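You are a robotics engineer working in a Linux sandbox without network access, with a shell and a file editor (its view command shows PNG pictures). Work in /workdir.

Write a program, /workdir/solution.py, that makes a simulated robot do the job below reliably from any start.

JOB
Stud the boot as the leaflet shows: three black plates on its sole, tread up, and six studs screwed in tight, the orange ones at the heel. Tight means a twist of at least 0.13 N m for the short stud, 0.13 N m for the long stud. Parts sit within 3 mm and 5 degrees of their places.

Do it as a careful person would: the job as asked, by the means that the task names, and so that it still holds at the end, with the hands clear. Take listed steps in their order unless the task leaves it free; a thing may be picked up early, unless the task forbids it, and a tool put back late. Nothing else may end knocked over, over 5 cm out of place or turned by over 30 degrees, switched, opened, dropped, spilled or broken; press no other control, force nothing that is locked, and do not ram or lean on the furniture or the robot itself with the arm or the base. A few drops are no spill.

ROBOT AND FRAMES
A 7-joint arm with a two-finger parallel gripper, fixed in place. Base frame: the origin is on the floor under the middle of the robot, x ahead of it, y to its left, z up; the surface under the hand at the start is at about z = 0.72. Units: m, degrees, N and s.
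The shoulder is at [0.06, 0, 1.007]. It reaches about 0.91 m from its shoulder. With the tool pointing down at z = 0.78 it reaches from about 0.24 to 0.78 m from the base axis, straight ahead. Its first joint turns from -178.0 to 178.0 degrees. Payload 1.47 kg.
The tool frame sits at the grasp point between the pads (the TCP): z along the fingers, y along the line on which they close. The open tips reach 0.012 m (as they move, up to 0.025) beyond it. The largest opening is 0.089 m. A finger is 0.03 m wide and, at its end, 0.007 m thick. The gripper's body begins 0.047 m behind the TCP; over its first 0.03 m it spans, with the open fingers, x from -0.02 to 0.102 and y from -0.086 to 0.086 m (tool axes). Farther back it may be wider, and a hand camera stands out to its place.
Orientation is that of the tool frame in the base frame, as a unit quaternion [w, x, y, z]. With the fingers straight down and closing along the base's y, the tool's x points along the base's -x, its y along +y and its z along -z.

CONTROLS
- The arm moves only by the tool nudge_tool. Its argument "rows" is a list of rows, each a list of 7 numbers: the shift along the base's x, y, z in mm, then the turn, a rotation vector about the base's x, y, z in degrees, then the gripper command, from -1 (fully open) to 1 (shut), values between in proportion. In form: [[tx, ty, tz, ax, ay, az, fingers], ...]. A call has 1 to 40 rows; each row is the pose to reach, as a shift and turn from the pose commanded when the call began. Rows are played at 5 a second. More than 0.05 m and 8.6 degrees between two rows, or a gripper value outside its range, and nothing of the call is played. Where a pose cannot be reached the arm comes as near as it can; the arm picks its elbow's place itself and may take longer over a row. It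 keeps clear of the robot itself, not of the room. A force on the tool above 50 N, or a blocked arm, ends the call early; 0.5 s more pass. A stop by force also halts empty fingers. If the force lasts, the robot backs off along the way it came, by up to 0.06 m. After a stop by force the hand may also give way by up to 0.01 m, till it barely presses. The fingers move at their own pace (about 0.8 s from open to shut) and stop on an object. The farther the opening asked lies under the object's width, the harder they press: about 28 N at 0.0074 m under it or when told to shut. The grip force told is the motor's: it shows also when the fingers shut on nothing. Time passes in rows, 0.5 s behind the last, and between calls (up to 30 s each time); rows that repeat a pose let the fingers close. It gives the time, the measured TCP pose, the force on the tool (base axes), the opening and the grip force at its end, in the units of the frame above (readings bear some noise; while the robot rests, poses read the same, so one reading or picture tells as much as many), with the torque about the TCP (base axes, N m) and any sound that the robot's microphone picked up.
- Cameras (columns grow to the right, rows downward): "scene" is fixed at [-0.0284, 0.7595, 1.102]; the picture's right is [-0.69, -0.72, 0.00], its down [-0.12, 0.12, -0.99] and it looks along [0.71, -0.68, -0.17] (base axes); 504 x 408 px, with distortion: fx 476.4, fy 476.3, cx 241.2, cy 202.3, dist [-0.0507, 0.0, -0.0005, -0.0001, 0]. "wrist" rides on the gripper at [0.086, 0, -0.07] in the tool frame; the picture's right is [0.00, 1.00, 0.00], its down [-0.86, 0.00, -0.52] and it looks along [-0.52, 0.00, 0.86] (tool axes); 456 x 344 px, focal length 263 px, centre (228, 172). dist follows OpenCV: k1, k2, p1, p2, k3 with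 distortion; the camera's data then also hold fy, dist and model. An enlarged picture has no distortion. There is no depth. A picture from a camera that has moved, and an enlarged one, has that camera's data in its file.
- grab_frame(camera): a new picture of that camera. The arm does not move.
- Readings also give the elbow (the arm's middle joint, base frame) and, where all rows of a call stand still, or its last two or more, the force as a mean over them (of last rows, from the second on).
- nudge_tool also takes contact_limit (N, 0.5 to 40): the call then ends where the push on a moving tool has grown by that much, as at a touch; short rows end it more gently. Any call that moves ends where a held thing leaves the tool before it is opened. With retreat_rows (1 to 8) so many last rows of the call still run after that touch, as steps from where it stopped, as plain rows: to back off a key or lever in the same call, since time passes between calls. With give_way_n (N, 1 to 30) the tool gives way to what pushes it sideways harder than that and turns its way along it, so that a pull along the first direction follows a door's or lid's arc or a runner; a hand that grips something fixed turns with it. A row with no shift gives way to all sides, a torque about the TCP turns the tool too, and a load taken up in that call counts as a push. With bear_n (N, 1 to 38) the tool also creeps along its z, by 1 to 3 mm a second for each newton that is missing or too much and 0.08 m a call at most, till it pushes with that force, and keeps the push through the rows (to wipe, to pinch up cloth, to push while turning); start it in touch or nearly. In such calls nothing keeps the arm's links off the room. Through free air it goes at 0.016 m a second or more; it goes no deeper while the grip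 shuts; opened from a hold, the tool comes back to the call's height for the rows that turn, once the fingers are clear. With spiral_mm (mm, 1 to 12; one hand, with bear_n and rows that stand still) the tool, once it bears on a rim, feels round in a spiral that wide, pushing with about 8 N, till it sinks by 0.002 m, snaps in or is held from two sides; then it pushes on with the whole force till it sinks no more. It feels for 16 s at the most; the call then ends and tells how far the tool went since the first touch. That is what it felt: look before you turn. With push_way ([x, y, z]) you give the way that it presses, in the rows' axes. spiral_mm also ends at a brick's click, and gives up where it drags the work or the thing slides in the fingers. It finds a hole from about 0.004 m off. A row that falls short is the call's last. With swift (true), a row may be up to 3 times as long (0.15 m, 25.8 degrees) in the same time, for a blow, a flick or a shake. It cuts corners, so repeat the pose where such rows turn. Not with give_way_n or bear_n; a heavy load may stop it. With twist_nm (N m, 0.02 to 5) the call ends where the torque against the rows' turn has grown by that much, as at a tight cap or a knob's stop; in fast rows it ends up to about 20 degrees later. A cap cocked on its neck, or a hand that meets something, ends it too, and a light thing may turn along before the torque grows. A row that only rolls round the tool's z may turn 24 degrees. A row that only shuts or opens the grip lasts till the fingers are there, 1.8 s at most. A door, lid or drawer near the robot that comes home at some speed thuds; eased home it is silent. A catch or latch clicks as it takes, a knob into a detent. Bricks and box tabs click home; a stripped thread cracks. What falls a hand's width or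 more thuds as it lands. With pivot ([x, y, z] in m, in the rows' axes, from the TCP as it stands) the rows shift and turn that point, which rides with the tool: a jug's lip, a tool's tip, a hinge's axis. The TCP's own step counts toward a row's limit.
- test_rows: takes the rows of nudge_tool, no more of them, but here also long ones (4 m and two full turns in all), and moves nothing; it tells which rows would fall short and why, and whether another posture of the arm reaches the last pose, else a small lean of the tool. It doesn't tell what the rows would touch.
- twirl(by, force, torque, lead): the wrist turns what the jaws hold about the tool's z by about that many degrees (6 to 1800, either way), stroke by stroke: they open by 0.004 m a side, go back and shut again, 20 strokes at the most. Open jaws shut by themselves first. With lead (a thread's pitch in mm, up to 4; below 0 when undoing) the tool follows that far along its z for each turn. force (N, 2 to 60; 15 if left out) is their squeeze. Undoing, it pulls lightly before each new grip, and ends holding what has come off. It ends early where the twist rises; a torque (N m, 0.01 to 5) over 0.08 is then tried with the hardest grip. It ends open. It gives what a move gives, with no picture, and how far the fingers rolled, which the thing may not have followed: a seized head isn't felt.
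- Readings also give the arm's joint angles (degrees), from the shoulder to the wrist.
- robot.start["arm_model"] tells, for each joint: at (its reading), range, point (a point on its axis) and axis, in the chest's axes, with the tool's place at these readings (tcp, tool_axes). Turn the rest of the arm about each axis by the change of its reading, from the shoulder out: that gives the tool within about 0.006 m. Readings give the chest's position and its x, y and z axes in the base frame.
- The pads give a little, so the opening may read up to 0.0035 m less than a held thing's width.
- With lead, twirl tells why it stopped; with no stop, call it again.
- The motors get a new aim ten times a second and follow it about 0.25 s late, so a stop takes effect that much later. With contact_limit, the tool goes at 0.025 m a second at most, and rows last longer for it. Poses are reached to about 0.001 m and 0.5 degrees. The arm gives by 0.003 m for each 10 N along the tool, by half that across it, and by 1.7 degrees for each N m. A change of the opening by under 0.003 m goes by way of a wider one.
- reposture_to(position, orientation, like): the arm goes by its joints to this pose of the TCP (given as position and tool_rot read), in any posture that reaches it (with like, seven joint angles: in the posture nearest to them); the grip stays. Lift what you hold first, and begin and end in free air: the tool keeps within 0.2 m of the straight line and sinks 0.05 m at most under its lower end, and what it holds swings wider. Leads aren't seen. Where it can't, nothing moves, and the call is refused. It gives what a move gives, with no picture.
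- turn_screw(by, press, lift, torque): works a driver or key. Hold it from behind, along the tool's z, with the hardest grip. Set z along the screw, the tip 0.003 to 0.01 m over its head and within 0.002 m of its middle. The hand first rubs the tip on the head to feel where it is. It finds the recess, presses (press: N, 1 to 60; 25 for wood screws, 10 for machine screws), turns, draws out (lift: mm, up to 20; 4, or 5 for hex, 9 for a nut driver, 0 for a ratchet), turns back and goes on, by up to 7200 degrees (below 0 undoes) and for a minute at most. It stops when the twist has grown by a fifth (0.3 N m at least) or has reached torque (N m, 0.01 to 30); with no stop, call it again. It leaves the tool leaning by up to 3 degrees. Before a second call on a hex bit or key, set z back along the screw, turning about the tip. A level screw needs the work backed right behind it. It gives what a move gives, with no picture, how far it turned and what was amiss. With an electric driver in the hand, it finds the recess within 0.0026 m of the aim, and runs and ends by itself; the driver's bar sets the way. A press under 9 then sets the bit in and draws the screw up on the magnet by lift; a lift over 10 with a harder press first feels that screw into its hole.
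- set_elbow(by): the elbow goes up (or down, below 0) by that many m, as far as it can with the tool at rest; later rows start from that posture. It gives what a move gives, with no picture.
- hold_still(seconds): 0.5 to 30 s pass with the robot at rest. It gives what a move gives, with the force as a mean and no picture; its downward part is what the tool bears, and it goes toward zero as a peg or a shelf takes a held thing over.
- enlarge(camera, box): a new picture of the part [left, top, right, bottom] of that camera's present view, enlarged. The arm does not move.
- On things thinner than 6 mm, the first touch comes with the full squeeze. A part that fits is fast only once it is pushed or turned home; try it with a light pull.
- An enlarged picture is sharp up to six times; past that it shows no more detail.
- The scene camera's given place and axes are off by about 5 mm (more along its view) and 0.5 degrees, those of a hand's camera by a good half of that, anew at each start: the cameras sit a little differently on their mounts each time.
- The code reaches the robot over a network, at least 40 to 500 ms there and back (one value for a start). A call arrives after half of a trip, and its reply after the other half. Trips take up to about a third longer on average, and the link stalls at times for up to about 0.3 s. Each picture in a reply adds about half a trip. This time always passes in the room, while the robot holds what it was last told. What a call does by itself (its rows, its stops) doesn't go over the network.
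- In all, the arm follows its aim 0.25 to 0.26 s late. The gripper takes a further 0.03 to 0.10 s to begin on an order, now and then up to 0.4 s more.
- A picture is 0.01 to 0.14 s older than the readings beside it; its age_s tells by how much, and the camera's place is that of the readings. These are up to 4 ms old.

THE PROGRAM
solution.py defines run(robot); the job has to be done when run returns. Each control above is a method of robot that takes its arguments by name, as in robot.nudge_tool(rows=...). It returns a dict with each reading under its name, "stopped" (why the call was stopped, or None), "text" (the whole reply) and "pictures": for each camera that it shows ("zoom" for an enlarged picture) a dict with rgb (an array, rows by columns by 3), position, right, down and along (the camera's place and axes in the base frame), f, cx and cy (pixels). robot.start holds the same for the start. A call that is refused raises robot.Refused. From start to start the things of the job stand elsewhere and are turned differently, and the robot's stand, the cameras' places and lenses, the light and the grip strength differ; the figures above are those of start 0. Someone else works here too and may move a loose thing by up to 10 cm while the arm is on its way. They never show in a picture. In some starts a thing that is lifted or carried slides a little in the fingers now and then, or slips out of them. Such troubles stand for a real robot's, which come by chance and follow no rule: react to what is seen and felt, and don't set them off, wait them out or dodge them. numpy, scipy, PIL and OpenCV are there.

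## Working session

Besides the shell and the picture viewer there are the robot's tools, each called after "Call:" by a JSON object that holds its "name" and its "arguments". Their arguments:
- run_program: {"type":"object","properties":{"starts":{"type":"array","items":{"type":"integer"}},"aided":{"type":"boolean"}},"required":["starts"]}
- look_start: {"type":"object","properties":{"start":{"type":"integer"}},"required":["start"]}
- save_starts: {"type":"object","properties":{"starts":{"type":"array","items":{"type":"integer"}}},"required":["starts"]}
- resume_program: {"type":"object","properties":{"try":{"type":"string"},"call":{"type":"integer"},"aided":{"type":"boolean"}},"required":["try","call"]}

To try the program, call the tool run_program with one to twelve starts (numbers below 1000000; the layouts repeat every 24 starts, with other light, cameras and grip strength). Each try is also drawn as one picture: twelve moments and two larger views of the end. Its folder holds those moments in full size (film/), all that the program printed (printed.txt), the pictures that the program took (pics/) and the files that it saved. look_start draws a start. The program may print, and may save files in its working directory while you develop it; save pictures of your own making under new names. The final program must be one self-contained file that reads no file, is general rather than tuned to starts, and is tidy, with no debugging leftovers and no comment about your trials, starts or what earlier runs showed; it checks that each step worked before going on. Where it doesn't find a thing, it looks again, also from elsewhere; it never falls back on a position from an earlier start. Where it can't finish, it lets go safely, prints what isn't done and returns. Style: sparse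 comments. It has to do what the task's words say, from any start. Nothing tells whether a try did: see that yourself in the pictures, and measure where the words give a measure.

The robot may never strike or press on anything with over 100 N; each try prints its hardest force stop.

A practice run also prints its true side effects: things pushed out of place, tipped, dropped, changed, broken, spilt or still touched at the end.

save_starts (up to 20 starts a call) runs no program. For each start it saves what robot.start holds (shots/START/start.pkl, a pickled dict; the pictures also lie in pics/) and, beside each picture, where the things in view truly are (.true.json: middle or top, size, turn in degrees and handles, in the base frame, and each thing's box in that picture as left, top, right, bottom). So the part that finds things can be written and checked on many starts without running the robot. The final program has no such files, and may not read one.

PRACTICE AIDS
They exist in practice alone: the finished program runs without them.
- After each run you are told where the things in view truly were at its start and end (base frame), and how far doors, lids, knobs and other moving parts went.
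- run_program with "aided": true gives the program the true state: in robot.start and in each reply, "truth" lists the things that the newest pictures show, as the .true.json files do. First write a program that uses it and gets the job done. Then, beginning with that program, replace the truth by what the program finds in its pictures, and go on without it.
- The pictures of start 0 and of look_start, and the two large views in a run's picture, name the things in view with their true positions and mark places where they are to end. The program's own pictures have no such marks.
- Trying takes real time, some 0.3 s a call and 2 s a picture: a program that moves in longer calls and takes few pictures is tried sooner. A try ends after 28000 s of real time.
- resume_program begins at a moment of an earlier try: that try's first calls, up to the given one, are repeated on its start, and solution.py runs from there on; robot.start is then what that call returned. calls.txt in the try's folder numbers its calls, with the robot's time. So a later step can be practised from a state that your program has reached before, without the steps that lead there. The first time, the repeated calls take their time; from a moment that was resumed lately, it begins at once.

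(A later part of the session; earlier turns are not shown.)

```bash
cd /workdir; timeout 550 python3 dev/t6.py 1 2 9 2>&1 | cut -c1-200
```

```text
start 1 [0.605 0.12  0.72 ]
  toe plate  t  0 [-75 240  25] c 1.2 w38 play4 lean  0 slant   0 [ 37  33   0  97   0  50 -51] 2 seat (0, array([  5,  15,   0, 100,   0,  66,   5])) 2 0.7s 0.7s
  heel plate t  0 [  5 245  25] c 1.2 w46 play4 lean  0 slant   0 [ 34  47   0  74   0  59 -59] 2 seat (0, array([22, 23,  0, 87,  0, 69, 22])) 2 1.2s 0.6s
  ball plate t  0 [ 85 238  25] c 1.4 w38 play4 lean 10 slant  10 [ 27  60   0  52  10  64 -67] 2 seat (10, array([ 11,   9,   0, 110,  -2,  52,  13])) 2 1.2s 0.4s
  short stud t  0 [-132 -188   22] c 1.7 w17 play4 lean  0 slant   0 [ -9   6   0 139   0  35   8] 1 socket (0, array([ 5, 20,  0, 91,  0, 69,  0])) 2 2.4s 0.4s
  short stud t 90 [   1 -173   19] c14.1 w22 play4 lean 25 slant-180 [-13  28  -1 108  34  51  64] 2 ground (0, array([ 39,  11,   0, 136,   0,  33, -81])) 4 0.6s 1.5s
  short stud t 90 [  11 -354    8] c 8.6 w20 play4 lean 10 slant  80 [-27  40   0  88  12  56  63] 1 hole (74, array([ -33,   65,    0,   64,   56,  104, -138])) 2 0.6s 0.3s
  short stud t  0 [ 108 -229   22] c10.0 w20 play2 lean  0 slant  -0 [-10  50   0  69   0  61   8] 1 hole (0, array([-12,  21,   0, 118,   0,  41,   3])) 1 1.4s 0.5s
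  long stud  t  0 [ -78 -328   25] c 1.3 w17 play4 lean  0 slant   0 [-24  20   0 118   0  42 -21] 1 socket (0, array([ 5, 20,  0, 91,  0, 69,  0])) 2 2.7s 0.4s
  long stud  t  0 [ 112 -195   25] c 6.4 w17 play4 lean  0 slant   0 [ -6  49   0  71   0  61 -40] 1 hole (0, array([-12,  21,   0, 119,   0,  41,   3])) 2 1.7s 0.6s
start 2 [0.655 0.12  0.72 ]
  toe plate  t  0 [-75 240  25] c 1.2 w38 play4 lean  0 slant   0 [ 35  41   0  84   0  55 -53] 2 seat (0, array([ 5, 25,  0, 85,  0, 70,  5])) 2 0.5s 0.5s
  heel plate t  0 [  5 245  25] c 1.2 w46 play4 lean  0 slant   0 [ 31  59   0  52   0  69 -62] 2 seat (0, array([20, 34,  0, 71,  0, 75, 20])) 2 0.9s 0.5s
  ball plate t  0 [ 85 238  25] c 3.3 w82 play4 lean 20 slant  20 [ 31  65   1  48 -14  50  38] 2 seat (20, array([ 17,  32,   0,  76, -19,  79, 112])) 2 1.3s 0.6s
  short stud t  0 [-130 -146   22] c 1.3 w17 play4 lean  0 slant  -0 [ -3  13   0 129   0  38  24] 2 socket (0, array([ 5, 31,  0, 75,  0, 74,  0])) 2 2.1s 0.5s
  short stud t  0 [  12 -210   28] c 1.3 w17 play4 lean  0 slant   0 [-10  38   0  89   0  53 -27] 2 socket (0, array([ 5, 31,  0, 75,  0, 74,  0])) 2 2.2s 0.3s
  short stud t  0 [  12 -272   28] c 1.3 w17 play4 lean  0 slant   0 [-14  39   0  86   0  55  12] 1 socket (0, array([ 5, 31,  0, 75,  0, 74,  0])) 2 2.1s 0.3s
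  short stud t  0 [  38 -331   22] c 1.3 w17 play4 lean  0 slant   0 [-18  49   0  71   0  61 -11] 1 socket (0, array([ 5, 31,  0, 75,  0, 74,  0])) 2 2.4s 0.3s
  long stud  t103 [-194 -239    9] c12.6 w20 play4 lean  7 slant-110 [-16  12   0 131  -2  44 -10] 1 ground (7, array([-16,  11,   0, 134,  -3,  41, -14])) 1 1.1s 0.5s
  long stud  t  0 [  86 -176   25] c 6.5 w17 play4 lean  5 slant  -5 [-7 58  0 55  5 69 70] 1 hole (5, array([-11,  29,   0, 104,   2,  51,  17])) 2 1.8s 0.6s
start 9 [0.605 0.22  0.72 ]
  toe plate  t  0 [-75 240  25] c 1.2 w38 play4 lean  0 slant   0 [ 44  46   0  75   0  59 -44] 2 seat (0, array([16, 18,  0, 94,  0, 67, 16])) 2 0.6s 0.7s
  heel plate t  0 [  5 245  25] c 1.4 w46 play4 lean 10 slant  10 [ 38  57   0  58  10  60 -60] 2 seat (10, array([32, 25,  0, 87, -6, 60, 35])) 2 1.1s 0.5s
  ball plate t  0 [ 85 238  25] c 3.7 w82 play4 lean 25 slant  25 [ 40  68   1  45 -22  50  52] 2 seat (25, array([ 30,  33,   0,  74, -22,  86, 123])) 2 1.1s 0.6s
  short stud t 90 [ -37 -172   19] c13.6 w20 play4 lean 25 slant-115 [  1  18  -2 125  43  37  74] 2 ground (25, array([ 27,   7,  -2, 144,  48,  34,  59])) 3 0.4s 0.8s
  short stud t  0 [   6 -162   22] c 8.1 w17 play4 lean 30 slant -30 [-4 43 -1 82 24 76 41] 2 hole (30, array([-7, 34,  0, 96, 19, 75, 29])) 1 1.5s 0.4s
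  short stud t  0 [  12 -272   28] c 1.3 w17 play4 lean  0 slant   0 [ -5  27   0 106   0  47  21] 1 socket (0, array([15, 24,  0, 86,  0, 71,  1])) 2 2.2s 0.2s
  short stud t  0 [  75 -305   22] c 7.6 w20 play4 lean  0 slant  -0 [-9 40  0 86  0 54 83] 1 hole (0, array([  0,  19,   0, 121,   0,  40,  60])) 1 1.6s 0.3s
  long stud  t  0 [-122 -265   25] c 1.5 w17 play4 lean  0 slant  -0 [ -6   7   0 138   0  36  48] 1 socket (0, array([15, 24,  0, 86,  0, 71,  1])) 2 2.2s 0.3s
  long stud  t  0 [ 124 -199   25] c 1.3 w17 play4 lean  0 slant   0 [ 2 49  0 70  0 61  8] 1 socket (0, array([15, 24,  0, 86,  0, 71,  1])) 2 1.8s 0.3s
```

Call:
{"name": "run_program", "arguments": {"starts": [24,25,26,27,28,29,30,31,32,33,34,35], "aided": true}}

```text
start 24: the program ran to its end; ended at 1434 s after 469 calls; force stops 0; side effects: none; picture: runs/014_start24/film.png
truly, at the start (base frame, m): toe plate middle [0.58, 0.21, 0.746], turned -2.0 degrees; heel plate middle [0.66, 0.216, 0.746], turned 3.0 degrees; ball plate middle [0.74, 0.208, 0.746], turned 0.0 degrees; short stud middle [0.512, -0.214, 0.742], turned 7.0 degrees; short stud middle [0.667, -0.24, 0.748], turned -73.0 degrees; short stud middle [0.672, -0.339, 0.739], turned 170.0 degrees; short stud middle [0.718, -0.338, 0.739], turned 10.0 degrees; long stud middle [0.522, -0.342, 0.745], turned -147.0 degrees; long stud middle [0.717, -0.195, 0.74], turned 178.0 degrees; boot on its last middle [0.655, -0.03, 0.818], turned -90.0 degrees
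truly, at the end (base frame, m): toe plate middle [0.653, -0.099, 0.902], turned -90.0 degrees; heel plate middle [0.655, 0.072, 0.902], turned -90.0 degrees; ball plate middle [0.655, -0.048, 0.902], turned -90.0 degrees; short stud middle [0.679, -0.048, 0.911], turned 10.0 degrees; short stud middle [0.631, -0.048, 0.911], turned -81.0 degrees; short stud middle [0.625, -0.098, 0.911], turned -48.0 degrees; short stud middle [0.681, -0.098, 0.911], turned -170.0 degrees; long stud middle [0.634, 0.072, 0.913], turned -161.0 degrees; long stud middle [0.677, 0.072, 0.913], turned 138.0 degrees; boot on its last middle [0.655, -0.03, 0.818], turned -90.0 degrees; boot stud work board middle [0.655, -0.03, 0.731], turned -90.0 degrees
 22.   1. 118.  -8.  38.  69.]
[  1221 #81]   inspect [-209.9 -320.     8.5] ('short stud', 90, array([-210. , -320. ,    8.5]), -44)
[  1221 #81]  grasp short stud t90 [-210.  -320.     8.5] cost 7.8 w20 play 4.5 slant 90 lean 0 z -2.5 [-43.  24.  -0. 115.  -0.  41.  61.]
[  1227 #81]    settle [ 0.2 -0.4  0.4] 0.25
[  1230 #81]    at grasp [ 0.  -0.7 -0.4] width 0.0196
[  1232 #82]   in hand [-0.1 -0.   0. ] [ 0.1  0.2 -0.1] [52.4   0.66] 0.0196
[  1232 #82]  carry stand_in_hole [ -58.2 -223.6   46. ] 74 [ -48.   57.   -0.   79.   66.   90. -139.]
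[  1241 #83]   in hand [-0.2 -0.   0. ] [-0.1 -0.   0. ] [67.97  0.76] 0.0196
[  1241 #83]  carry stand_in_hole [ -58.2 -223.6   46. ] 74 [ -48.   57.   -0.   79.   66.   90. -139.]
[  1249 #83]    settle [-0.3  0.2 -0.2] 0.23
[  1251 #83]    lowered [-0.   0.1 -0.5] of 3.9
[  1255 #84]   inspect [ -49.  -207.6   29.8] ('short stud', 0, array([ -49.7, -208.8,   28. ]), 1)
[  1255 #84]  grasp short stud t0 [ -49.7 -208.8   28. ] cost 1.5 w17 play 4.5 slant 0 lean 0 z 1.0 [-25.  35.  -0.  95.   0.  51.   4.]
[  1264 #85]   inspect [ -49.7 -208.8   28. ] ('short stud', 0, array([ -50.2, -209.3,   28. ]), -1)
[  1264 #85]  grasp short stud t0 [ -50.2 -209.3   28. ] cost 0.2 w17 play 4.5 slant 0 lean 0 z 1.0 [-25.  34.  -0.  95.   0.  51.   5.]
[  1274 #85]    settle [-0.3 -0.7  0.1] 0.35
[  1277 #85]    at grasp [-0.1 -0.2  0.3] width 0.0169
[  1279 #86]   in hand [-0.  -0.1  0. ] [-0.1  0.2  0. ] [48.29  0.73] 0.0169
[  1279 #86]  carry screw [ 25.5 -68.6 217.1] 0 [-9. 32.  0. 72. -0. 75. -1.]
[  1286 #87]   in hand [ 0.  -0.1  0. ] [ 0.   0.2 -0. ] [44.77  0.68] 0.0169
[  1286 #87]  carry screw [ 25.4 -68.7 217.1] 0 [-9. 32.  0. 72. -0. 75. -1.]
[  1290 #87]    settle [-0.1  0.1  0.1] 0.17
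[  1292 #87]    stopped: stopped in row 4: TOUCHe [0.2, -0.1, -0.1]
[  1292 #87]    touch [ 0.3  0.1 -0. ]
[  1350 #87]    twirl 900 [900.0, 7, [0.6801, -0.0984, 0.9341], [-0.01, -0.04, -0.01], 0.0258]
[  1350 #88]   stud [-0. -0.  3.] [57.18  0.66]
[  1352 #88]    settle [0.  0.2 0.1] 0.34
[  1410 #88]    twirl 900 [900.0, 7, [0.6805, -0.0983, 0.9336], [0.01, -0.04, 0.0], 0.0258]
[  1410 #89]   stud [-0.  -0.1  0.9] [52.99  0.63]
[  1415 #89]    settle [ 0.1 -0.   0.5] 0.41
[  1427 #89]    stopped: the twist at the wrist rose to the torque asked for [0.3, 0.8, -0.1]
[  1427 #89]    twirl 900 [2.0, 2, [0.6806, -0.0986, 0.9355], [-0.01, 0.0, -0.01], 0.0258]
[  1427 #90]   stud [-0.  -0.   0.6] [57.48  0.66]
The boot is studded.

start 25: the program ran to its end; ended at 1429 s after 483 calls; force stops 0; side effects: none; picture: runs/014_start25/film.png
truly, at the start (base frame, m): toe plate middle [0.53, 0.36, 0.746], turned -2.0 degrees; heel plate middle [0.61, 0.365, 0.746], turned 3.0 degrees; ball plate middle [0.69, 0.358, 0.746], turned 0.0 degrees; short stud middle [0.473, -0.068, 0.742], turned 13.0 degrees; short stud middle [0.606, -0.053, 0.739], turned 79.0 degrees; short stud middle [0.616, -0.234, 0.728], turned 173.0 degrees; short stud middle [0.713, -0.109, 0.742], turned 102.0 degrees; long stud middle [0.527, -0.208, 0.745], turned 87.0 degrees; long stud middle [0.717, -0.075, 0.745], turned 64.0 degrees; boot on its last middle [0.605, 0.12, 0.818], turned -90.0 degrees
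truly, at the end (base frame, m): toe plate middle [0.602, 0.051, 0.902], turned -90.0 degrees; heel plate middle [0.605, 0.222, 0.902], turned -90.0 degrees; ball plate middle [0.605, 0.102, 0.902], turned -90.0 degrees; short stud middle [0.581, 0.102, 0.911], turned 26.0 degrees; short stud middle [0.631, 0.052, 0.911], turned 139.0 degrees; short stud middle [0.575, 0.052, 0.911], turned -159.0 degrees; short stud middle [0.629, 0.102, 0.911], turned 85.0 degrees; long stud middle [0.583, 0.222, 0.913], turned 96.0 degrees; long stud middle [0.626, 0.223, 0.913], turned 32.0 degrees; boot on its last middle [0.605, 0.12, 0.818], turned -90.0 degrees; boot stud work board middle [0.605, 0.12, 0.731], turned -90.0 degrees
1.  144.    9.   34. -114.]
[  1216 #81]   inspect [-209.2 -320.2    8.5] ('short stud', 90, array([-209.3, -319.5,    8.5]), 1)
[  1216 #81]  grasp short stud t90 [-209.3 -319.5    8.5] cost 9.0 w20 play 4.5 slant 95 lean 5 z -2.9 [ -30.    3.   -1.  144.    9.   34. -113.]
[  1224 #81]    settle [-0.4  0.2 -0.4] 0.04
[  1227 #81]    at grasp [ 0.6 -0.2  2.2] width 0.0186
[  1229 #82]   in hand [-0.1  0.3  1.7] [15.   0.1  1.4] [65.83  0.77] 0.0178
[  1229 #82]  carry stand_in_hole [ -50.6 -227.3   47. ] 74 [ -36.   54.   -0.   83.   52.  100. -146.]
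[  1235 #83]   in hand [-0.1  0.1  0. ] [ 0.2  0.  -0. ] [69.41  0.8 ] 0.0178
[  1235 #83]  carry stand_in_hole [ -50.7 -227.3   47.1] 74 [ -36.   54.   -0.   83.   52.  100. -146.]
[  1241 #83]    settle [ 0.1 -0.1 -0.3] 0.26
[  1243 #83]    lowered [ 0.8 -0.8  0.3] of 3.3
[  1246 #84]   inspect [ -49.4 -207.    31. ] ('short stud', 0, array([ -50., -209.,   28.]), 44)
[  1246 #84]  grasp short stud t0 [ -50. -209.   28.] cost 1.3 w17 play 4.5 slant 0 lean 0 z 1.0 [ -12.   18.   -0.  120.    0.   41. -146.]
[  1255 #85]   inspect [ -50. -209.   28.] ('short stud', 0, array([ -50.2, -209.5,   28. ]), 44)
[  1255 #85]  grasp short stud t0 [ -50.2 -209.5   28. ] cost 0.2 w17 play 4.5 slant 0 lean 0 z 1.0 [ -12.   18.   -0.  120.    0.   41. -146.]
[  1264 #85]    settle [ 0.2 -0.  -0.3] 0.16
[  1266 #85]    at grasp [ 0.4 -0.1  0.6] width 0.0169
[  1268 #86]   in hand [ 0.1 -0.1  0. ] [ 0.1 -0.2 -0.2] [49.5   0.73] 0.0169
[  1268 #86]  carry screw [ 24.8 -68.6 217.6] 0 [ 5. 20. -0. 91. -0. 69.  0.]
[  1278 #87]   in hand [0. 0. 0.] [-0.1  0.2  0.1] [51.4   0.74] 0.0169
[  1278 #87]  carry screw [ 24.8 -68.6 217.6] 0 [ 5. 20. -0. 91. -0. 69.  0.]
[  1284 #87]    settle [0.1 0.2 0.2] 0.34
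[  1285 #87]    stopped: stopped in row 4: TOUCHe [-0.3, -0.1, 0.2]
[  1285 #87]    touch [ 0.3 -0.1 -0.2]
[  1343 #87]    twirl 900 [900.0, 7, [0.6303, 0.051, 0.936], [0.02, -0.01, 0.04], 0.0258]
[  1343 #88]   stud [-0.  -0.1  3.3] [67.53  0.72]
[  1348 #88]    settle [-0.2  0.7 -0.5] 0.49
[  1406 #88]    twirl 900 [900.0, 7, [0.6305, 0.0516, 0.9338], [-0.02, 0.03, 0.0], 0.0258]
[  1406 #89]   stud [-0.  -0.   0.5] [65.61  0.71]
[  1410 #89]    settle [-0.7  0.9 -1. ] 0.28
[  1422 #89]    stopped: the twist at the wrist rose to the torque asked for [-1.0, 0.2, -0.3]
[  1422 #89]    twirl 900 [12.0, 2, [0.6305, 0.0515, 0.9344], [-0.02, 0.01, 0.01], 0.0258]
[  1422 #90]   stud [-0.  -0.1  0.6] [72.09  0.75]
The boot is studded.

start 26: the program ran to its end; ended at 1439 s after 459 calls; force stops 0; side effects: none; picture: runs/014_start26/film.png
truly, at the start (base frame, m): toe plate middle [0.58, 0.36, 0.746], turned -2.0 degrees; heel plate middle [0.66, 0.365, 0.746], turned 3.0 degrees; short stud middle [0.525, -0.026, 0.742], turned 123.0 degrees; short stud middle [0.667, -0.09, 0.748], turned -73.0 degrees; short stud middle [0.667, -0.152, 0.748], turned -56.0 degrees; short stud middle [0.693, -0.211, 0.742], turned -37.0 degrees; long stud middle [0.461, -0.119, 0.729], turned 86.0 degrees; long stud middle [0.741, -0.056, 0.745], turned 71.0 degrees
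truly, at the end (base frame, m): toe plate middle [0.653, 0.051, 0.902], turned 90.0 degrees; heel plate middle [0.655, 0.222, 0.902], turned -91.0 degrees; ball plate middle [0.655, 0.101, 0.902], turned -90.0 degrees; short stud middle [0.681, 0.051, 0.911], turned 137.0 degrees; short stud middle [0.679, 0.101, 0.911], turned -98.0 degrees; short stud middle [0.631, 0.102, 0.911], turned -35.0 degrees; short stud middle [0.625, 0.051, 0.911], turned -42.0 degrees; long stud middle [0.677, 0.222, 0.913], turned -28.0 degrees; long stud middle [0.634, 0.222, 0.913], turned 155.0 degrees; boot on its last middle [0.655, 0.12, 0.818], turned -90.0 degrees; boot stud work board middle [0.655, 0.12, 0.731], turned -90.0 degrees
#79]    at grasp [-0.1 -0.4 -0.2] width 0.0168
[  1098 #80]   in hand [-0.2 -0.2  0. ] [-0.3  0.1  0.2] [46.19  0.71] 0.0168
[  1098 #80]  carry screw [-30.5 -68.7 216.6] 0 [ 5. 19. -0. 93.  0. 68.  0.]
[  1105 #81]   in hand [-0.1 -0.   0. ] [-0.1 -0.1  0.1] [52.    0.76] 0.0168
[  1105 #81]  carry screw [-30.4 -68.7 216.6] 0 [ 5. 19. -0. 93.  0. 68.  0.]
[  1112 #81]    settle [-0.4  0.4 -0.6] 0.12
[  1114 #81]    stopped: stopped in row 5: TOUCHe [0.1, -1.5, -0.1]
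[  1114 #81]    touch [ 0.   0.  -0.5]
[  1172 #81]    twirl 900 [900.0, 7, [0.6243, 0.051, 0.9339], [0.01, -0.02, -0.03], 0.0258]
[  1172 #82]   stud [ 0.  -0.   2.9] [59.71  0.67]
[  1177 #82]    settle [-0.1  0.3 -0.1] 0.26
[  1254 #82]    stopped: the twist at the wrist rose to the torque asked for [0.4, 0.0, 0.0]
[  1254 #82]    twirl 900 [826.0, 10, [0.6243, 0.0509, 0.9326], [-0.01, 0.04, 0.0], 0.0259]
[  1254 #83]   stud [-0.1 -0.   0.9] [65.71  0.69]
[  1261 #83]  grasp short stud t0 [-129.  -145.8   22. ] cost 1.3 w17 play 4.5 slant 0 lean 0 z 1.0 [ -3.  13.   0. 129.  -0.  38.  24.]
[  1268 #84]   inspect [-129.  -145.8   22. ] ('short stud', 0, array([-130. , -146.3,   22. ]), 3)
[  1268 #84]  grasp short stud t0 [-130.  -146.3   22. ] cost 0.2 w17 play 4.5 slant 0 lean 0 z 1.0 [ -3.  13.   0. 129.  -0.  38.  24.]
[  1276 #84]    settle [-0.1  0.3 -0.3] 0.12
[  1278 #84]    at grasp [ 0.   0.1 -0.4] width 0.0165
[  1281 #85]   in hand [ 0.2 -0.1  0. ] [ 0.2  0.1 -0.3] [44.14  0.71] 0.0165
[  1281 #85]  carry screw [ 25.3 -68.6 216.5] 0 [ 5. 31. -0. 75.  0. 74.  0.]
[  1288 #86]   in hand [ 0.1 -0.   0. ] [ 0.   0.1 -0. ] [42.36  0.7 ] 0.0165
[  1288 #86]  carry screw [ 25.2 -68.7 216.5] 0 [ 5. 31. -0. 75.  0. 74.  0.]
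[  1293 #86]    settle [ 0.  -0.1  0.4] 0.33
[  1295 #86]    stopped: stopped in row 5: TOUCHe [1.2, 0.8, -0.9]
[  1295 #86]    touch [ 0.   0.1 -0.5]
[  1353 #86]    twirl 900 [900.0, 7, [0.6801, 0.0513, 0.9334], [-0.01, 0.01, -0.01], 0.026]
[  1353 #87]   stud [-0.   0.1  3.1] [58.03  0.67]
[  1356 #87]    settle [ 0.1 -0.3  0.2] 0.11
[  1415 #87]    twirl 900 [900.0, 7, [0.6807, 0.0513, 0.9343], [-0.02, -0.02, -0.01], 0.026]
[  1415 #88]   stud [-0.   0.   0.3] [60.97  0.68]
[  1420 #88]    settle [0.1 0.3 0.2] 0.36
[  1432 #88]    stopped: the twist at the wrist rose to the torque asked for [0.6, 0.5, -0.7]
[  1432 #88]    twirl 900 [11.0, 2, [0.6804, 0.0512, 0.9353], [-0.04, -0.03, 0.01], 0.026]
[  1432 #89]   stud [0.  0.1 0.2] [63.79  0.7 ]
The boot is studded.

start 27: the program ran to its end; ended at 1260 s after 349 calls; force stops 0; side effects: none; picture: runs/014_start27/film.png
truly, at the start (base frame, m): toe plate middle [0.53, 0.46, 0.746], turned -2.0 degrees; heel plate middle [0.61, 0.465, 0.746], turned 3.0 degrees; ball plate middle [0.69, 0.458, 0.746], turned 0.0 degrees; short stud middle [0.473, 0.091, 0.742], turned 53.0 degrees; short stud middle [0.64, 0.046, 0.742], turned -57.0 degrees; short stud middle [0.617, -0.052, 0.748], turned -56.0 degrees; short stud middle [0.679, -0.052, 0.748], turned -39.0 degrees; long stud middle [0.501, -0.043, 0.745], turned -83.0 degrees; long stud middle [0.711, 0.063, 0.745], turned 38.0 degrees; boot on its last middle [0.605, 0.22, 0.818], turned -90.0 degrees
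truly, at the end (base frame, m): toe plate middle [0.603, 0.151, 0.902], turned 90.0 degrees; heel plate middle [0.605, 0.322, 0.902], turned -90.0 degrees; ball plate middle [0.605, 0.202, 0.902], turned -90.0 degrees; short stud middle [0.575, 0.152, 0.911], turned 82.0 degrees; short stud middle [0.631, 0.152, 0.911], turned 23.0 degrees; short stud middle [0.629, 0.202, 0.911], turned -27.0 degrees; short stud middle [0.581, 0.202, 0.911], turned -25.0 degrees; long stud middle [0.584, 0.322, 0.913], turned -77.0 degrees; long stud middle [0.627, 0.322, 0.913], turned 40.0 degrees; boot on its last middle [0.605, 0.22, 0.818], turned -90.0 degrees; boot stud work board middle [0.605, 0.22, 0.731], turned -90.0 degrees
lay 4.5 slant -20 lean 20 z 0.7 [-1. 33. -1. 98. 26. 53. 69.]
[  1056 #65]   inspect [  34.9 -174.8   22. ] ('short stud', 0, array([  35.1, -174. ,   22. ]), 2)
[  1056 #65]  grasp short stud t0 [  35.1 -174.    22. ] cost 6.4 w17 play 4.5 slant -20 lean 20 z 0.7 [-1. 33. -1. 99. 26. 53. 70.]
[  1065 #65]    settle [ 0.6 -0.3 -0.7] 0.43
[  1068 #65]    at grasp [ 0.3 -0.4 -0.9] width 0.0173
[  1070 #66]   in hand [ 0.2  0.1 -0. ] [-0.3  0.4  0.4] [47.27  0.71] 0.0173
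[  1070 #66]  carry stand_in_hole [ -50.  -210.2   52.6] 20 [ -5.  22.  -1. 115.  24.  53.  53.]
[  1074 #67]   in hand [-0.  0. -0.] [-0.1  0.3  0.1] [55.31  0.78] 0.0173
[  1074 #67]  carry stand_in_hole [ -49.9 -210.3   52.7] 21 [ -6.  23.  -1. 114.  24.  53.  52.]
[  1080 #67]    settle [-0.2 -0.1 -0. ] 0.32
[  1081 #67]    lowered [-0.1 -0.  -0.8] of 2.9
[  1085 #68]   inspect [ -50.  -210.2   30.2] ('short stud', 0, array([ -49.6, -210.7,   28. ]), 16)
[  1085 #68]  grasp short stud t0 [ -49.6 -210.7   28. ] cost 0.9 w17 play 4.5 slant 0 lean 0 z 1.0 [  1.  17.   0. 122.  -0.  41.  75.]
[  1092 #69]   inspect [ -49.6 -210.7   28. ] ('short stud', 0, array([ -49.8, -210.5,   28. ]), 16)
[  1092 #69]  grasp short stud t0 [ -49.8 -210.5   28. ] cost 0.2 w17 play 4.5 slant 0 lean 0 z 1.0 [  1.  17.   0. 122.  -0.  41.  75.]
[  1101 #69]    settle [ 0.4 -0.1 -0.4] 0.31
[  1104 #69]    at grasp [-0.5 -0.5  0.6] width 0.0172
[  1106 #70]   in hand [ 0.2 -0.   0. ] [ 0.3  0.  -0.3] [52.53  0.73] 0.0172
[  1106 #70]  carry screw [ 25.7 -68.4 217.5] 0 [15. 24.  0. 85. -0. 71.  1.]
[  1114 #71]   in hand [ 0.1 -0.   0. ] [ 0.1  0.1 -0.1] [52.47  0.75] 0.0169
[  1114 #71]  carry screw [ 25.7 -68.5 217.5] 0 [15. 24.  0. 86. -0. 71.  1.]
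[  1119 #71]    settle [-0.4 -0.1  0.4] 0.27
[  1121 #71]    stopped: stopped in row 4: TOUCHe [0.7, 0.6, 0.1]
[  1121 #71]    touch [0.2 0.1 0.1]
[  1178 #71]    twirl 900 [900.0, 7, [0.6306, 0.1516, 0.935], [0.0, 0.02, -0.01], 0.0257]
[  1178 #72]   stud [-0.  -0.   2.6] [61.06  0.68]
[  1181 #72]    settle [ 0.2 -0.3  0.4] 0.11
[  1239 #72]    twirl 900 [900.0, 7, [0.6305, 0.1515, 0.9333], [-0.02, -0.04, 0.0], 0.0257]
[  1239 #73]   stud [ 0.  -0.1 -0. ] [59.35  0.67]
[  1240 #73]    settle [-0.1 -0.3 -0.2] 0.23
[  1253 #73]    stopped: the twist at the wrist rose to the torque asked for [0.0, 0.2, -0.2]
[  1253 #73]    twirl 900 [17.0, 2, [0.6304, 0.1517, 0.9354], [0.0, 0.01, -0.02], 0.0257]
[  1253 #74]   stud [-0.  -0.1  0.1] [67.48  0.72]
The boot is studded.

start 28: the program ran to its end; ended at 1894 s after 624 calls; force stops 0; side effects: none; picture: runs/014_start28/film.png
truly, at the start (base frame, m): toe plate middle [0.53, 0.26, 0.746], turned -2.0 degrees; heel plate middle [0.61, 0.265, 0.746], turned 3.0 degrees; ball plate middle [0.69, 0.258, 0.746], turned 0.0 degrees; short stud middle [0.569, -0.154, 0.739], turned -98.0 degrees; short stud middle [0.628, -0.159, 0.742], turned 56.0 degrees; short stud middle [0.617, -0.252, 0.748], turned -56.0 degrees; short stud middle [0.669, -0.292, 0.742], turned 28.0 degrees; long stud middle [0.576, -0.311, 0.745], turned -45.0 degrees; long stud middle [0.772, -0.223, 0.729], turned 172.0 degrees; boot on its last middle [0.605, 0.02, 0.818], turned -90.0 degrees; boot stud work board middle [0.605, 0.02, 0.731], turned -90.0 degrees
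truly, at the end (base frame, m): toe plate middle [0.603, -0.049, 0.902], turned -90.0 degrees; heel plate middle [0.606, 0.122, 0.902], turned -91.0 degrees; ball plate middle [0.606, 0.002, 0.902], turned -90.0 degrees; short stud middle [0.631, -0.048, 0.911], turned 73.0 degrees; short stud middle [0.575, -0.048, 0.911], turned 110.0 degrees; short stud middle [0.582, 0.002, 0.911], turned -43.0 degrees; short stud middle [0.63, 0.002, 0.911], turned 16.0 degrees; long stud middle [0.585, 0.123, 0.913], turned -122.0 degrees; long stud middle [0.628, 0.122, 0.913], turned 39.0 degrees; boot on its last middle [0.606, 0.02, 0.818], turned -90.0 degrees; boot stud work board middle [0.605, 0.02, 0.731], turned -90.0 degrees
42. -56.]
[  1662 #123]   inspect [-212.3 -319.3    8.5] ('short stud', 90, array([-211.3, -318.6,    8.5]), 26)
[  1662 #123]  grasp short stud t90 [-211.3 -318.6    8.5] cost 7.5 w20 play 4.5 slant 80 lean 10 z -1.7 [-38.  15.   1. 128. -14.  42. -55.]
[  1672 #123]    settle [-0.1  0.3  0.3] 0.19
[  1675 #123]    at grasp [ 0.5 -0.8  1.9] width 0.0185
[  1678 #124]   in hand [0.4 0.4 2. ] [15.2  0.3 -3. ] [65.11  0.74] 0.0178
[  1678 #124]  carry stand_in_hole [ -50.5 -229.5   46.2] 74 [ -44.   70.   -0.   54.   49.  113. -140.]
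[  1687 #125]   in hand [-0.   0.2 -0. ] [ 0.7 -0.5 -0.7] [71.1   0.78] 0.0178
[  1687 #125]  carry stand_in_hole [ -50.8 -229.4   46.3] 74 [ -44.   70.   -0.   54.   49.  113. -140.]
[  1696 #125]    settle [ 0.3 -0.3 -0.4] 0.44
[  1698 #125]    lowered [ 0.1 -0.8  0. ] of 5.2
[  1703 #126]   inspect [ -50.2 -209.8   29. ] ('short stud', 0, array([ -49.9, -209.5,   28. ]), 48)
[  1703 #126]  grasp short stud t0 [ -49.9 -209.5   28. ] cost 1.4 w17 play 4.5 slant 0 lean 0 z 1.0 [-22.  23.  -0. 113.   0.  44. -41.]
[  1714 #127]   inspect [ -49.9 -209.5   28. ] ('short stud', 0, array([ -50.2, -209.5,   28. ]), 48)
[  1714 #127]  grasp short stud t0 [ -50.2 -209.5   28. ] cost 0.2 w17 play 4.5 slant 0 lean 0 z 1.0 [-22.  23.  -0. 113.   0.  44. -41.]
[  1726 #127]    settle [ 0.  -0.8 -0.4] 0.48
[  1730 #127]    at grasp [-0.3 -0.4 -0.2] width 0.017
[  1733 #128]   in hand [0.6 0.  0. ] [ 0.1  0.1 -0.1] [47.57  0.71] 0.017
[  1733 #128]  carry screw [ 24.3 -68.4 216.7] 0 [-5. 20.  0. 91.  0. 69. -0.]
[  1740 #129]   in hand [-0.   0.   1.3] [-0.1 -0.1  0.1] [47.72  0.7 ] 0.017
[  1740 #129]  carry screw [ 24.3 -68.4 218.1] 0 [-5. 20.  0. 91.  0. 69. -0.]
[  1748 #129]    settle [ 0.  -0.2 -0.5] 0.29
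[  1749 #129]    stopped: stopped in row 5: TOUCHe [2.6, 0.0, -0.1]
[  1749 #129]    touch [ 0.8 -0.2  0.1]
[  1808 #129]    twirl 900 [900.0, 7, [0.6315, -0.0486, 0.9355], [0.02, -0.03, 0.03], 0.0259]
[  1808 #130]   stud [-0.  -0.1  2.5] [65.78  0.72]
[  1813 #130]    settle [0.  0.2 0.4] 0.16
[  1863 #130]    twirl 900 [900.0, 6, [0.631, -0.0485, 0.9339], [0.01, 0.04, -0.01], 0.0259]
[  1863 #131]   stud [0.  0.1 1. ] [70.17  0.74]
[  1865 #131]    settle [ 0.  -0.2 -0. ] 0.26
[  1885 #131]    stopped: the twist at the wrist rose to the torque asked for [0.3, 0.4, 0.5]
[  1885 #131]    twirl 900 [11.0, 2, [0.6311, -0.0483, 0.9357], [0.02, -0.01, 0.03], 0.0259]
[  1885 #132]   stud [-0.  -0.1 -0.2] [64.92  0.71]
The boot is studded.

start 29: the program ran to its end; ended at 1447 s after 676 calls; force stops 0; side effects: none; picture: runs/014_start29/film.png
truly, at the start (base frame, m): toe plate middle [0.53, 0.21, 0.746], turned -2.0 degrees; heel plate middle [0.61, 0.215, 0.746], turned 3.0 degrees; ball plate middle [0.69, 0.208, 0.746], turned 0.0 degrees; short stud middle [0.555, -0.24, 0.748], turned -90.0 degrees; short stud middle [0.617, -0.24, 0.748], turned -73.0 degrees; short stud middle [0.656, -0.36, 0.742], turned 2.0 degrees; short stud middle [0.779, -0.259, 0.731], turned -29.0 degrees; long stud middle [0.594, -0.343, 0.745], turned -144.0 degrees; long stud middle [0.722, -0.191, 0.745], turned -84.0 degrees; boot on its last middle [0.605, -0.03, 0.818], turned -90.0 degrees
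truly, at the end (base frame, m): toe plate middle [0.603, -0.099, 0.902], turned -90.0 degrees; heel plate middle [0.605, 0.072, 0.902], turned -90.0 degrees; ball plate middle [0.605, -0.048, 0.902], turned -90.0 degrees; short stud middle [0.555, -0.24, 0.748], turned -90.0 degrees; short stud middle [0.617, -0.24, 0.748], turned -73.0 degrees; short stud middle [0.656, -0.36, 0.742], turned 2.0 degrees; short stud middle [0.779, -0.259, 0.731], turned -29.0 degrees; long stud middle [0.584, 0.072, 0.913], turned -160.0 degrees; long stud middle [0.399, 0.209, 0.731], turned -25.0 degrees; boot on its last middle [0.605, -0.03, 0.818], turned -90.0 degrees; boot stud work board middle [0.605, -0.03, 0.731], turned -90.0 degrees
pect [ -49.4 -272.3   19. ] None
[  1323 #383]   inspect [ -71.4 -192.3   19. ] None
[  1323 #384]   inspect [  14.6 -272.3   19. ] None
[  1323 #385]   inspect [ -75.4 -292.3   19. ] None
[  1323 #386]   inspect [-133.4   -2.3   19. ] None
[  1344 #388]   inspect [ 84.7 209.3  19. ] None
[  1344 #389]   inspect [ 70.7 -56.7  19. ] None
[  1344 #390]   inspect [ 84.7 237.3  19. ] None
[  1344 #391]   inspect [ 64.7 121.3  19. ] None
[  1344 #392]   inspect [  64.7 -118.7   19. ] None
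[  1344 #393]   inspect [ 82.7 259.3  19. ] None
[  1344 #394]   inspect [  74.7 -276.7   19. ] None
[  1344 #395]   inspect [  74.7 -212.7   19. ] None
[  1344 #396]   inspect [ -51.3 -276.7   19. ] None
[  1344 #397]   inspect [  10.7 -274.7   19. ] None
[  1370 #399]   inspect [-199.9  238.7   19. ] None
[  1370 #400]   inspect [  4.1 246.7  19. ] None
[  1370 #401]   inspect [ 74.1 236.7  19. ] None
[  1370 #402]   inspect [-73.9 238.7  19. ] None
[  1370 #403]   inspect [-73.9 262.7  19. ] None
[  1370 #404]   inspect [ 84.1 262.7  19. ] None
[  1370 #405]   inspect [ 84.1 216.7  19. ] None
[  1370 #406]   inspect [  6.1 224.7  19. ] None
[  1370 #407]   inspect [  6.1 270.7  19. ] None
[  1370 #408]   inspect [-129.9  -39.3   19. ] None
[  1370 #409]   inspect [-77.9 214.7  19. ] None
[  1370 #410]   inspect [ 90.1 588.7  19. ] None
[  1404 #412]   inspect [-206.7  240.5   19. ] None
[  1404 #413]   inspect [-82.7 238.5  19. ] None
[  1404 #414]   inspect [-76.7 264.5  19. ] None
[  1404 #415]   inspect [ -8.7 156.5  19. ] None
[  1404 #416]   inspect [-10.7 242.5  19. ] None
[  1404 #417]   inspect [-62.7 128.5  19. ] None
[  1404 #418]   inspect [-132.7   50.5   19. ] None
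[  1404 #419]   inspect [-132.7    8.5   19. ] None
[  1404 #420]   inspect [ -8.7 194.5  19. ] None
[  1431 #421]   inspect [ -25. -125.  190.] None
[  1431 #422]   inspect [-25. -75. 190.] None
[  1431 #423]   inspect [-25. -25. 190.] None
[  1431 #424]   inspect [-25.  25. 190.] None
[  1431 #425]   inspect [-25.  75. 190.] ('long stud', 0, array([-21.5,  99.8, 198.8]), 21)
[  1431 #426]   inspect [-25. 125. 190.] ('long stud', 0, array([-21.5,  99.9, 198.8]), 21)
[  1431 #427]   inspect [  25. -125.  190.] None
[  1431 #428]   inspect [ 25. -75. 190.] None
[  1431 #429]   inspect [ 25. -25. 190.] None
[  1431 #430]   inspect [ 25.  25. 190.] None
[  1431 #431]   inspect [ 25.  75. 190.] None
[  1431 #432]   inspect [ 25. 125. 190.] None
Trouble: no long stud was found
Not done: too many attempts

start 30: the program ran to its end; ended at 1515 s after 515 calls; force stops 0; side effects: none; picture: runs/014_start30/film.png
truly, at the start (base frame, m): toe plate middle [0.53, 0.26, 0.746], turned -2.0 degrees; heel plate middle [0.61, 0.265, 0.746], turned 3.0 degrees; ball plate middle [0.69, 0.258, 0.746], turned 0.0 degrees; short stud middle [0.519, -0.179, 0.739], turned 79.0 degrees; short stud middle [0.594, -0.16, 0.742], turned 161.0 degrees; short stud middle [0.582, -0.337, 0.728], turned -69.0 degrees; short stud middle [0.708, -0.263, 0.742], turned -3.0 degrees; long stud middle [0.517, -0.313, 0.745], turned -96.0 degrees; long stud middle [0.769, -0.214, 0.729], turned 84.0 degrees
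truly, at the end (base frame, m): toe plate middle [0.603, -0.049, 0.902], turned -90.0 degrees; heel plate middle [0.606, 0.122, 0.902], turned -90.0 degrees; ball plate middle [0.605, 0.002, 0.902], turned -90.0 degrees; short stud middle [0.575, -0.048, 0.911], turned -166.0 degrees; short stud middle [0.629, 0.002, 0.911], turned -107.0 degrees; short stud middle [0.581, 0.002, 0.911], turned -104.0 degrees; short stud middle [0.631, -0.048, 0.911], turned -42.0 degrees; long stud middle [0.584, 0.122, 0.913], turned -96.0 degrees; long stud middle [0.627, 0.122, 0.913], turned 145.0 degrees; boot on its last middle [0.605, 0.02, 0.818], turned -90.0 degrees; boot stud work board middle [0.605, 0.02, 0.731], turned -90.0 degrees
7 -239.2   19. ] ('short stud', 90, array([ 117.5, -246. ,   19.5]), 51)
[  1308 #88]  grasp short stud t90 [ 117.5 -246.    19.5] cost 8.9 w20 play 4.5 slant 90 lean 0 z -2.5 [-18.  61.  -0.  49.   0.  70. -52.]
[  1317 #89]   inspect [ 117.5 -246.    19.5] ('short stud', 90, array([ 117.1, -246.3,   19.5]), -57)
[  1317 #89]  grasp short stud t90 [ 117.1 -246.3   19.5] cost 7.8 w20 play 4.5 slant 90 lean 0 z -2.5 [-18.  61.   0.  49.  -0.  70. -51.]
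[  1324 #89]    settle [ 0.2 -0.1 -0.1] 0.23
[  1326 #89]    at grasp [ 0.7 -0.2 -0.1] width 0.0197
[  1329 #90]   in hand [ 0.1 -0.2  0. ] [ 0.3  0.5 -0.3] [62.5   0.72] 0.0197
[  1329 #90]  carry stand_in_hole [ -49.7 -226.1   45.8] 74 [ -44.   69.   -0.   56.   49.  113. -140.]
[  1336 #91]   in hand [-0.  -0.1  0. ] [-0.4 -0.   0.4] [75.59  0.8 ] 0.0197
[  1336 #91]  carry stand_in_hole [ -49.6 -226.1   45.8] 74 [ -44.   69.   -0.   56.   49.  113. -140.]
[  1343 #91]    settle [0.3 0.2 0.4] 0.24
[  1344 #91]    lowered [ 0.1 -0.4  0.1] of 3.9
[  1348 #92]   inspect [ -49.8 -207.9   30.3] ('short stud', 0, array([ -49.8, -209.1,   28. ]), 29)
[  1348 #92]  grasp short stud t0 [ -49.8 -209.1   28. ] cost 1.3 w17 play 4.5 slant 0 lean 0 z 1.0 [ -22.   23.   -0.  113.    0.   44. -142.]
[  1357 #93]   inspect [ -49.8 -209.1   28. ] ('short stud', 0, array([ -49.8, -209.7,   28. ]), 29)
[  1357 #93]  grasp short stud t0 [ -49.8 -209.7   28. ] cost 0.2 w17 play 4.5 slant 0 lean 0 z 1.0 [ -22.   23.   -0.  113.    0.   44. -142.]
[  1366 #93]    settle [ 0.3 -0.3  0.2] 0.14
[  1369 #93]    at grasp [0.6 0.4 0.2] width 0.0171
[  1371 #94]   in hand [ 0.1 -0.2  0. ] [ 0.6  0.  -0.7] [48.51  0.72] 0.0171
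[  1371 #94]  carry screw [ 25.5 -68.7 217.2] 0 [-5. 20. -0. 91. -0. 69. -0.]
[  1380 #95]   in hand [ 0. -0.  0.] [-0.  -0.1  0.1] [49.41  0.72] 0.0171
[  1380 #95]  carry screw [ 25.4 -68.7 217.2] 0 [-5. 20. -0. 91. -0. 69. -0.]
[  1385 #95]    settle [ 0.4  0.2 -0.1] 0.19
[  1386 #95]    stopped: stopped in row 4: TOUCHe [-0.1, -0.9, -0.7]
[  1386 #95]    touch [ 0.2 -0.1 -0.3]
[  1436 #95]    twirl 900 [900.0, 6, [0.6305, -0.0485, 0.9338], [0.0, 0.02, 0.02], 0.026]
[  1436 #96]   stud [ 0.  -0.2  3.2] [73.21  0.76]
[  1438 #96]    settle [-0.1 -0.2  0. ] 0.0
[  1503 #96]    stopped: the twist at the wrist rose to the torque asked for [0.0, 0.6, 0.0]
[  1503 #96]    twirl 900 [877.0, 7, [0.6311, -0.0481, 0.9322], [0.04, 0.0, -0.01], 0.026]
[  1503 #97]   stud [ 0.2 -0.1  0.4] [70.23  0.74]
The boot is studded.

start 31: the program ran to its end; ended at 1325 s after 407 calls; force stops 0; side effects: none; picture: runs/014_start31/film.png
truly, at the start (base frame, m): toe plate middle [0.53, 0.21, 0.746], turned -2.0 degrees; heel plate middle [0.61, 0.215, 0.746], turned 3.0 degrees; ball plate middle [0.69, 0.208, 0.746], turned 0.0 degrees; short stud middle [0.5, -0.204, 0.742], turned 105.0 degrees; short stud middle [0.617, -0.24, 0.748], turned -73.0 degrees; short stud middle [0.596, -0.356, 0.742], turned 76.0 degrees; short stud middle [0.667, -0.34, 0.739], turned -170.0 degrees; long stud middle [0.488, -0.329, 0.745], turned 110.0 degrees; long stud middle [0.718, -0.221, 0.745], turned 142.0 degrees; boot on its last middle [0.605, -0.03, 0.818], turned -90.0 degrees
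truly, at the end (base frame, m): toe plate middle [0.603, -0.099, 0.902], turned -90.0 degrees; heel plate middle [0.605, 0.072, 0.902], turned -90.0 degrees; ball plate middle [0.605, -0.048, 0.902], turned -90.0 degrees; short stud middle [0.629, -0.048, 0.911], turned 128.0 degrees; short stud middle [0.581, -0.048, 0.911], turned -49.0 degrees; short stud middle [0.574, -0.098, 0.911], turned 72.0 degrees; short stud middle [0.63, -0.098, 0.911], turned -110.0 degrees; long stud middle [0.584, 0.072, 0.913], turned 81.0 degrees; long stud middle [0.627, 0.072, 0.913], turned 139.0 degrees; boot on its last middle [0.605, -0.03, 0.818], turned -90.0 degrees; boot stud work board middle [0.605, -0.03, 0.731], turned -90.0 degrees
 50.]
[  1112 #69]   inspect [  62.3 -310.9   19.5] ('short stud', 90, array([  63. , -309.9,   19.5]), -159)
[  1112 #69]  grasp short stud t90 [  63.  -309.9   19.5] cost 7.8 w20 play 4.5 slant 90 lean 0 z -2.5 [-30.  59.   0.  52.  -0.  69.  50.]
[  1119 #69]    settle [-0.   0.1 -0.2] 0.31
[  1122 #69]    at grasp [ 0.1  0.4 -0.5] width 0.0198
[  1124 #70]   in hand [ 0.5 -0.1  0. ] [ 0.5  0.2 -0.5] [59.77  0.7 ] 0.0198
[  1124 #70]  carry stand_in_hole [ -53.8 -225.7   45.8] 74 [ -50.   63.   -0.   67.   54.  104. -140.]
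[  1133 #71]   in hand [-0.2 -0.1  0. ] [-0.4  0.1  0.3] [76.44  0.81] 0.0198
[  1133 #71]  carry stand_in_hole [ -53.7 -225.7   45.8] 74 [ -50.   63.   -0.   67.   55.  104. -140.]
[  1142 #71]    settle [ 0.5 -0.7  0.4] 0.52
[  1143 #71]    lowered [-0.8  0.3 -0.1] of 2.8
[  1147 #72]   inspect [ -50.  -207.4   31.1] ('short stud', 0, array([ -50.2, -209.6,   28. ]), 15)
[  1147 #72]  grasp short stud t0 [ -50.2 -209.6   28. ] cost 1.3 w17 play 4.5 slant 0 lean 0 z 1.0 [ -27.   27.   -0.  108.    0.   46. -132.]
[  1157 #73]   inspect [ -50.2 -209.6   28. ] ('short stud', 0, array([ -50. , -209.6,   28. ]), 14)
[  1157 #73]  grasp short stud t0 [ -50.  -209.6   28. ] cost 0.2 w17 play 4.5 slant 0 lean 0 z 1.0 [ -27.   27.   -0.  108.    0.   46. -132.]
[  1164 #73]    settle [ 0.  -0.3 -0.3] 0.25
[  1167 #73]    at grasp [ 0.1 -0.1 -0. ] width 0.0174
[  1170 #74]   in hand [ 0.3 -0.1  0. ] [ 0.3  0.1 -0.4] [52.62  0.74] 0.0174
[  1170 #74]  carry screw [ 24.9 -68.6 216.9] 0 [-10.  21.   0.  89.   0.  69.  -1.]
[  1178 #75]   in hand [-0. -0.  0.] [-0.1 -0.1  0.1] [51.97  0.74] 0.0174
[  1178 #75]  carry screw [ 24.9 -68.6 217. ] 0 [-10.  21.   0.  89.   0.  69.  -1.]
[  1182 #75]    settle [-0.4  0.1 -0.2] 0.26
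[  1184 #75]    stopped: stopped in row 4: TOUCHe [-0.4, 0.4, 0.2]
[  1184 #75]    touch [ 0.1  0.1 -0. ]
[  1233 #75]    twirl 900 [900.0, 6, [0.631, -0.0984, 0.9357], [0.01, 0.02, -0.04], 0.026]
[  1233 #76]   stud [ 0.  -0.   3.4] [74.44  0.77]
[  1236 #76]    settle [-0.3 -0.1  0.1] 0.11
[  1302 #76]    twirl 900 [900.0, 7, [0.6306, -0.0983, 0.9338], [-0.01, -0.03, -0.04], 0.026]
[  1302 #77]   stud [-0.   0.   0.5] [65.46  0.71]
[  1307 #77]    settle [0.5 0.3 0.7] 0.34
[  1318 #77]    stopped: the twist at the wrist rose to the torque asked for [-0.2, -0.3, 0.2]
[  1318 #77]    twirl 900 [11.0, 2, [0.6308, -0.0985, 0.9364], [-0.03, -0.01, 0.0], 0.026]
[  1318 #78]   stud [0.  0.1 0.7] [66.19  0.72]
The boot is studded.

start 32: the program ran to its end; ended at 1524 s after 516 calls; force stops 0; side effects: none; picture: runs/014_start32/film.png
truly, at the start (base frame, m): toe plate middle [0.53, 0.36, 0.746], turned -2.0 degrees; heel plate middle [0.61, 0.365, 0.746], turned 3.0 degrees; ball plate middle [0.69, 0.358, 0.746], turned 0.0 degrees; short stud middle [0.512, -0.071, 0.742], turned -45.0 degrees; short stud middle [0.608, -0.049, 0.742], turned -37.0 degrees; short stud middle [0.602, -0.229, 0.729], turned 44.0 degrees; short stud middle [0.655, -0.253, 0.729], turned 65.0 degrees; long stud middle [0.518, -0.206, 0.745], turned -1.0 degrees; long stud middle [0.735, -0.115, 0.745], turned -82.0 degrees
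truly, at the end (base frame, m): toe plate middle [0.602, 0.051, 0.902], turned -90.0 degrees; heel plate middle [0.605, 0.222, 0.902], turned -91.0 degrees; ball plate middle [0.605, 0.102, 0.902], turned -90.0 degrees; short stud middle [0.631, 0.052, 0.911], turned 19.0 degrees; short stud middle [0.581, 0.102, 0.911], turned 24.0 degrees; short stud middle [0.629, 0.102, 0.911], turned 141.0 degrees; short stud middle [0.575, 0.052, 0.911], turned 78.0 degrees; long stud middle [0.583, 0.223, 0.913], turned 35.0 degrees; long stud middle [0.626, 0.223, 0.913], turned -88.0 degrees; boot on its last middle [0.605, 0.12, 0.818], turned -90.0 degrees; boot stud work board middle [0.605, 0.12, 0.731], turned -90.0 degrees
.]
[  1316 #101]   inspect [-110.  -283.3   20.4] ('short stud', 111, array([-110.7, -283.7,   20.4]), -107)
[  1316 #101]  grasp short stud t111 [-110.7 -283.7   20.4] cost 8.6 w20 play 4.5 slant 95 lean 16 z -1.9 [-15.  14.   1. 128. -25.  42. -67.]
[  1322 #101]    settle [ 0.  -0.2 -0.3] 0.35
[  1325 #101]    at grasp [ 1.7 -0.9  1.6] width 0.0179
[  1328 #102]   in hand [ 0.5 -0.3  1.6] [-32.4  -0.8  -0.2] [50.04  0.67] 0.0176
[  1328 #102]  carry stand_in_hole [ -45.5 -227.4   45.9] 74 [ -33.   67.   -0.   60.   45.  114. -144.]
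[  1336 #103]   in hand [-0.  -0.1  0. ] [-0.6  0.   0.6] [49.85  0.68] 0.0172
[  1336 #103]  carry stand_in_hole [ -45.3 -227.3   45.9] 74 [ -33.   67.   -0.   60.   45.  114. -144.]
[  1344 #103]    settle [-0.2 -0.5 -0.3] 0.29
[  1346 #103]    lowered [ 0.2 -0.6  0. ] of 3.0
[  1350 #104]   inspect [ -50.7 -207.2   31. ] ('short stud', 0, array([ -50. , -209.7,   28. ]), 7)
[  1350 #104]  grasp short stud t0 [ -50.  -209.7   28. ] cost 1.5 w17 play 4.5 slant 0 lean 0 z 1.0 [-12.  19.  -0. 120.   0.  41.  11.]
[  1360 #105]   inspect [ -50.  -209.7   28. ] ('short stud', 0, array([ -50.4, -209.9,   28. ]), 6)
[  1360 #105]  grasp short stud t0 [ -50.4 -209.9   28. ] cost 0.2 w17 play 4.5 slant 0 lean 0 z 1.0 [-12.  18.  -0. 120.   0.  41.  12.]
[  1366 #105]    settle [-0.2  0.2  0.3] 0.18
[  1369 #105]    at grasp [ 0.3 -0.1 -0. ] width 0.0168
[  1372 #106]   in hand [ 0. -0.  0.] [ 0.   0.1 -0. ] [45.59  0.71] 0.0168
[  1372 #106]  carry screw [ 25.6 -68.5 216.9] 0 [ 5. 20.  0. 91.  0. 69.  0.]
[  1379 #107]   in hand [0. 0. 0.] [ 0.   0.1 -0. ] [45.22  0.7 ] 0.0168
[  1379 #107]  carry screw [ 25.6 -68.5 216.9] 0 [ 5. 20.  0. 91.  0. 69.  0.]
[  1384 #107]    settle [ 0.2 -0.1 -0.4] 0.36
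[  1386 #107]    stopped: stopped in row 4: TOUCHe [0.0, 0.2, -0.5]
[  1386 #107]    touch [ 0.1 -0.1  0.1]
[  1444 #107]    twirl 900 [900.0, 7, [0.6304, 0.0518, 0.9358], [-0.03, 0.0, 0.03], 0.0258]
[  1444 #108]   stud [-0.  -0.   3.4] [58.49  0.67]
[  1445 #108]    settle [-0.1 -0.  -0.3] 0.16
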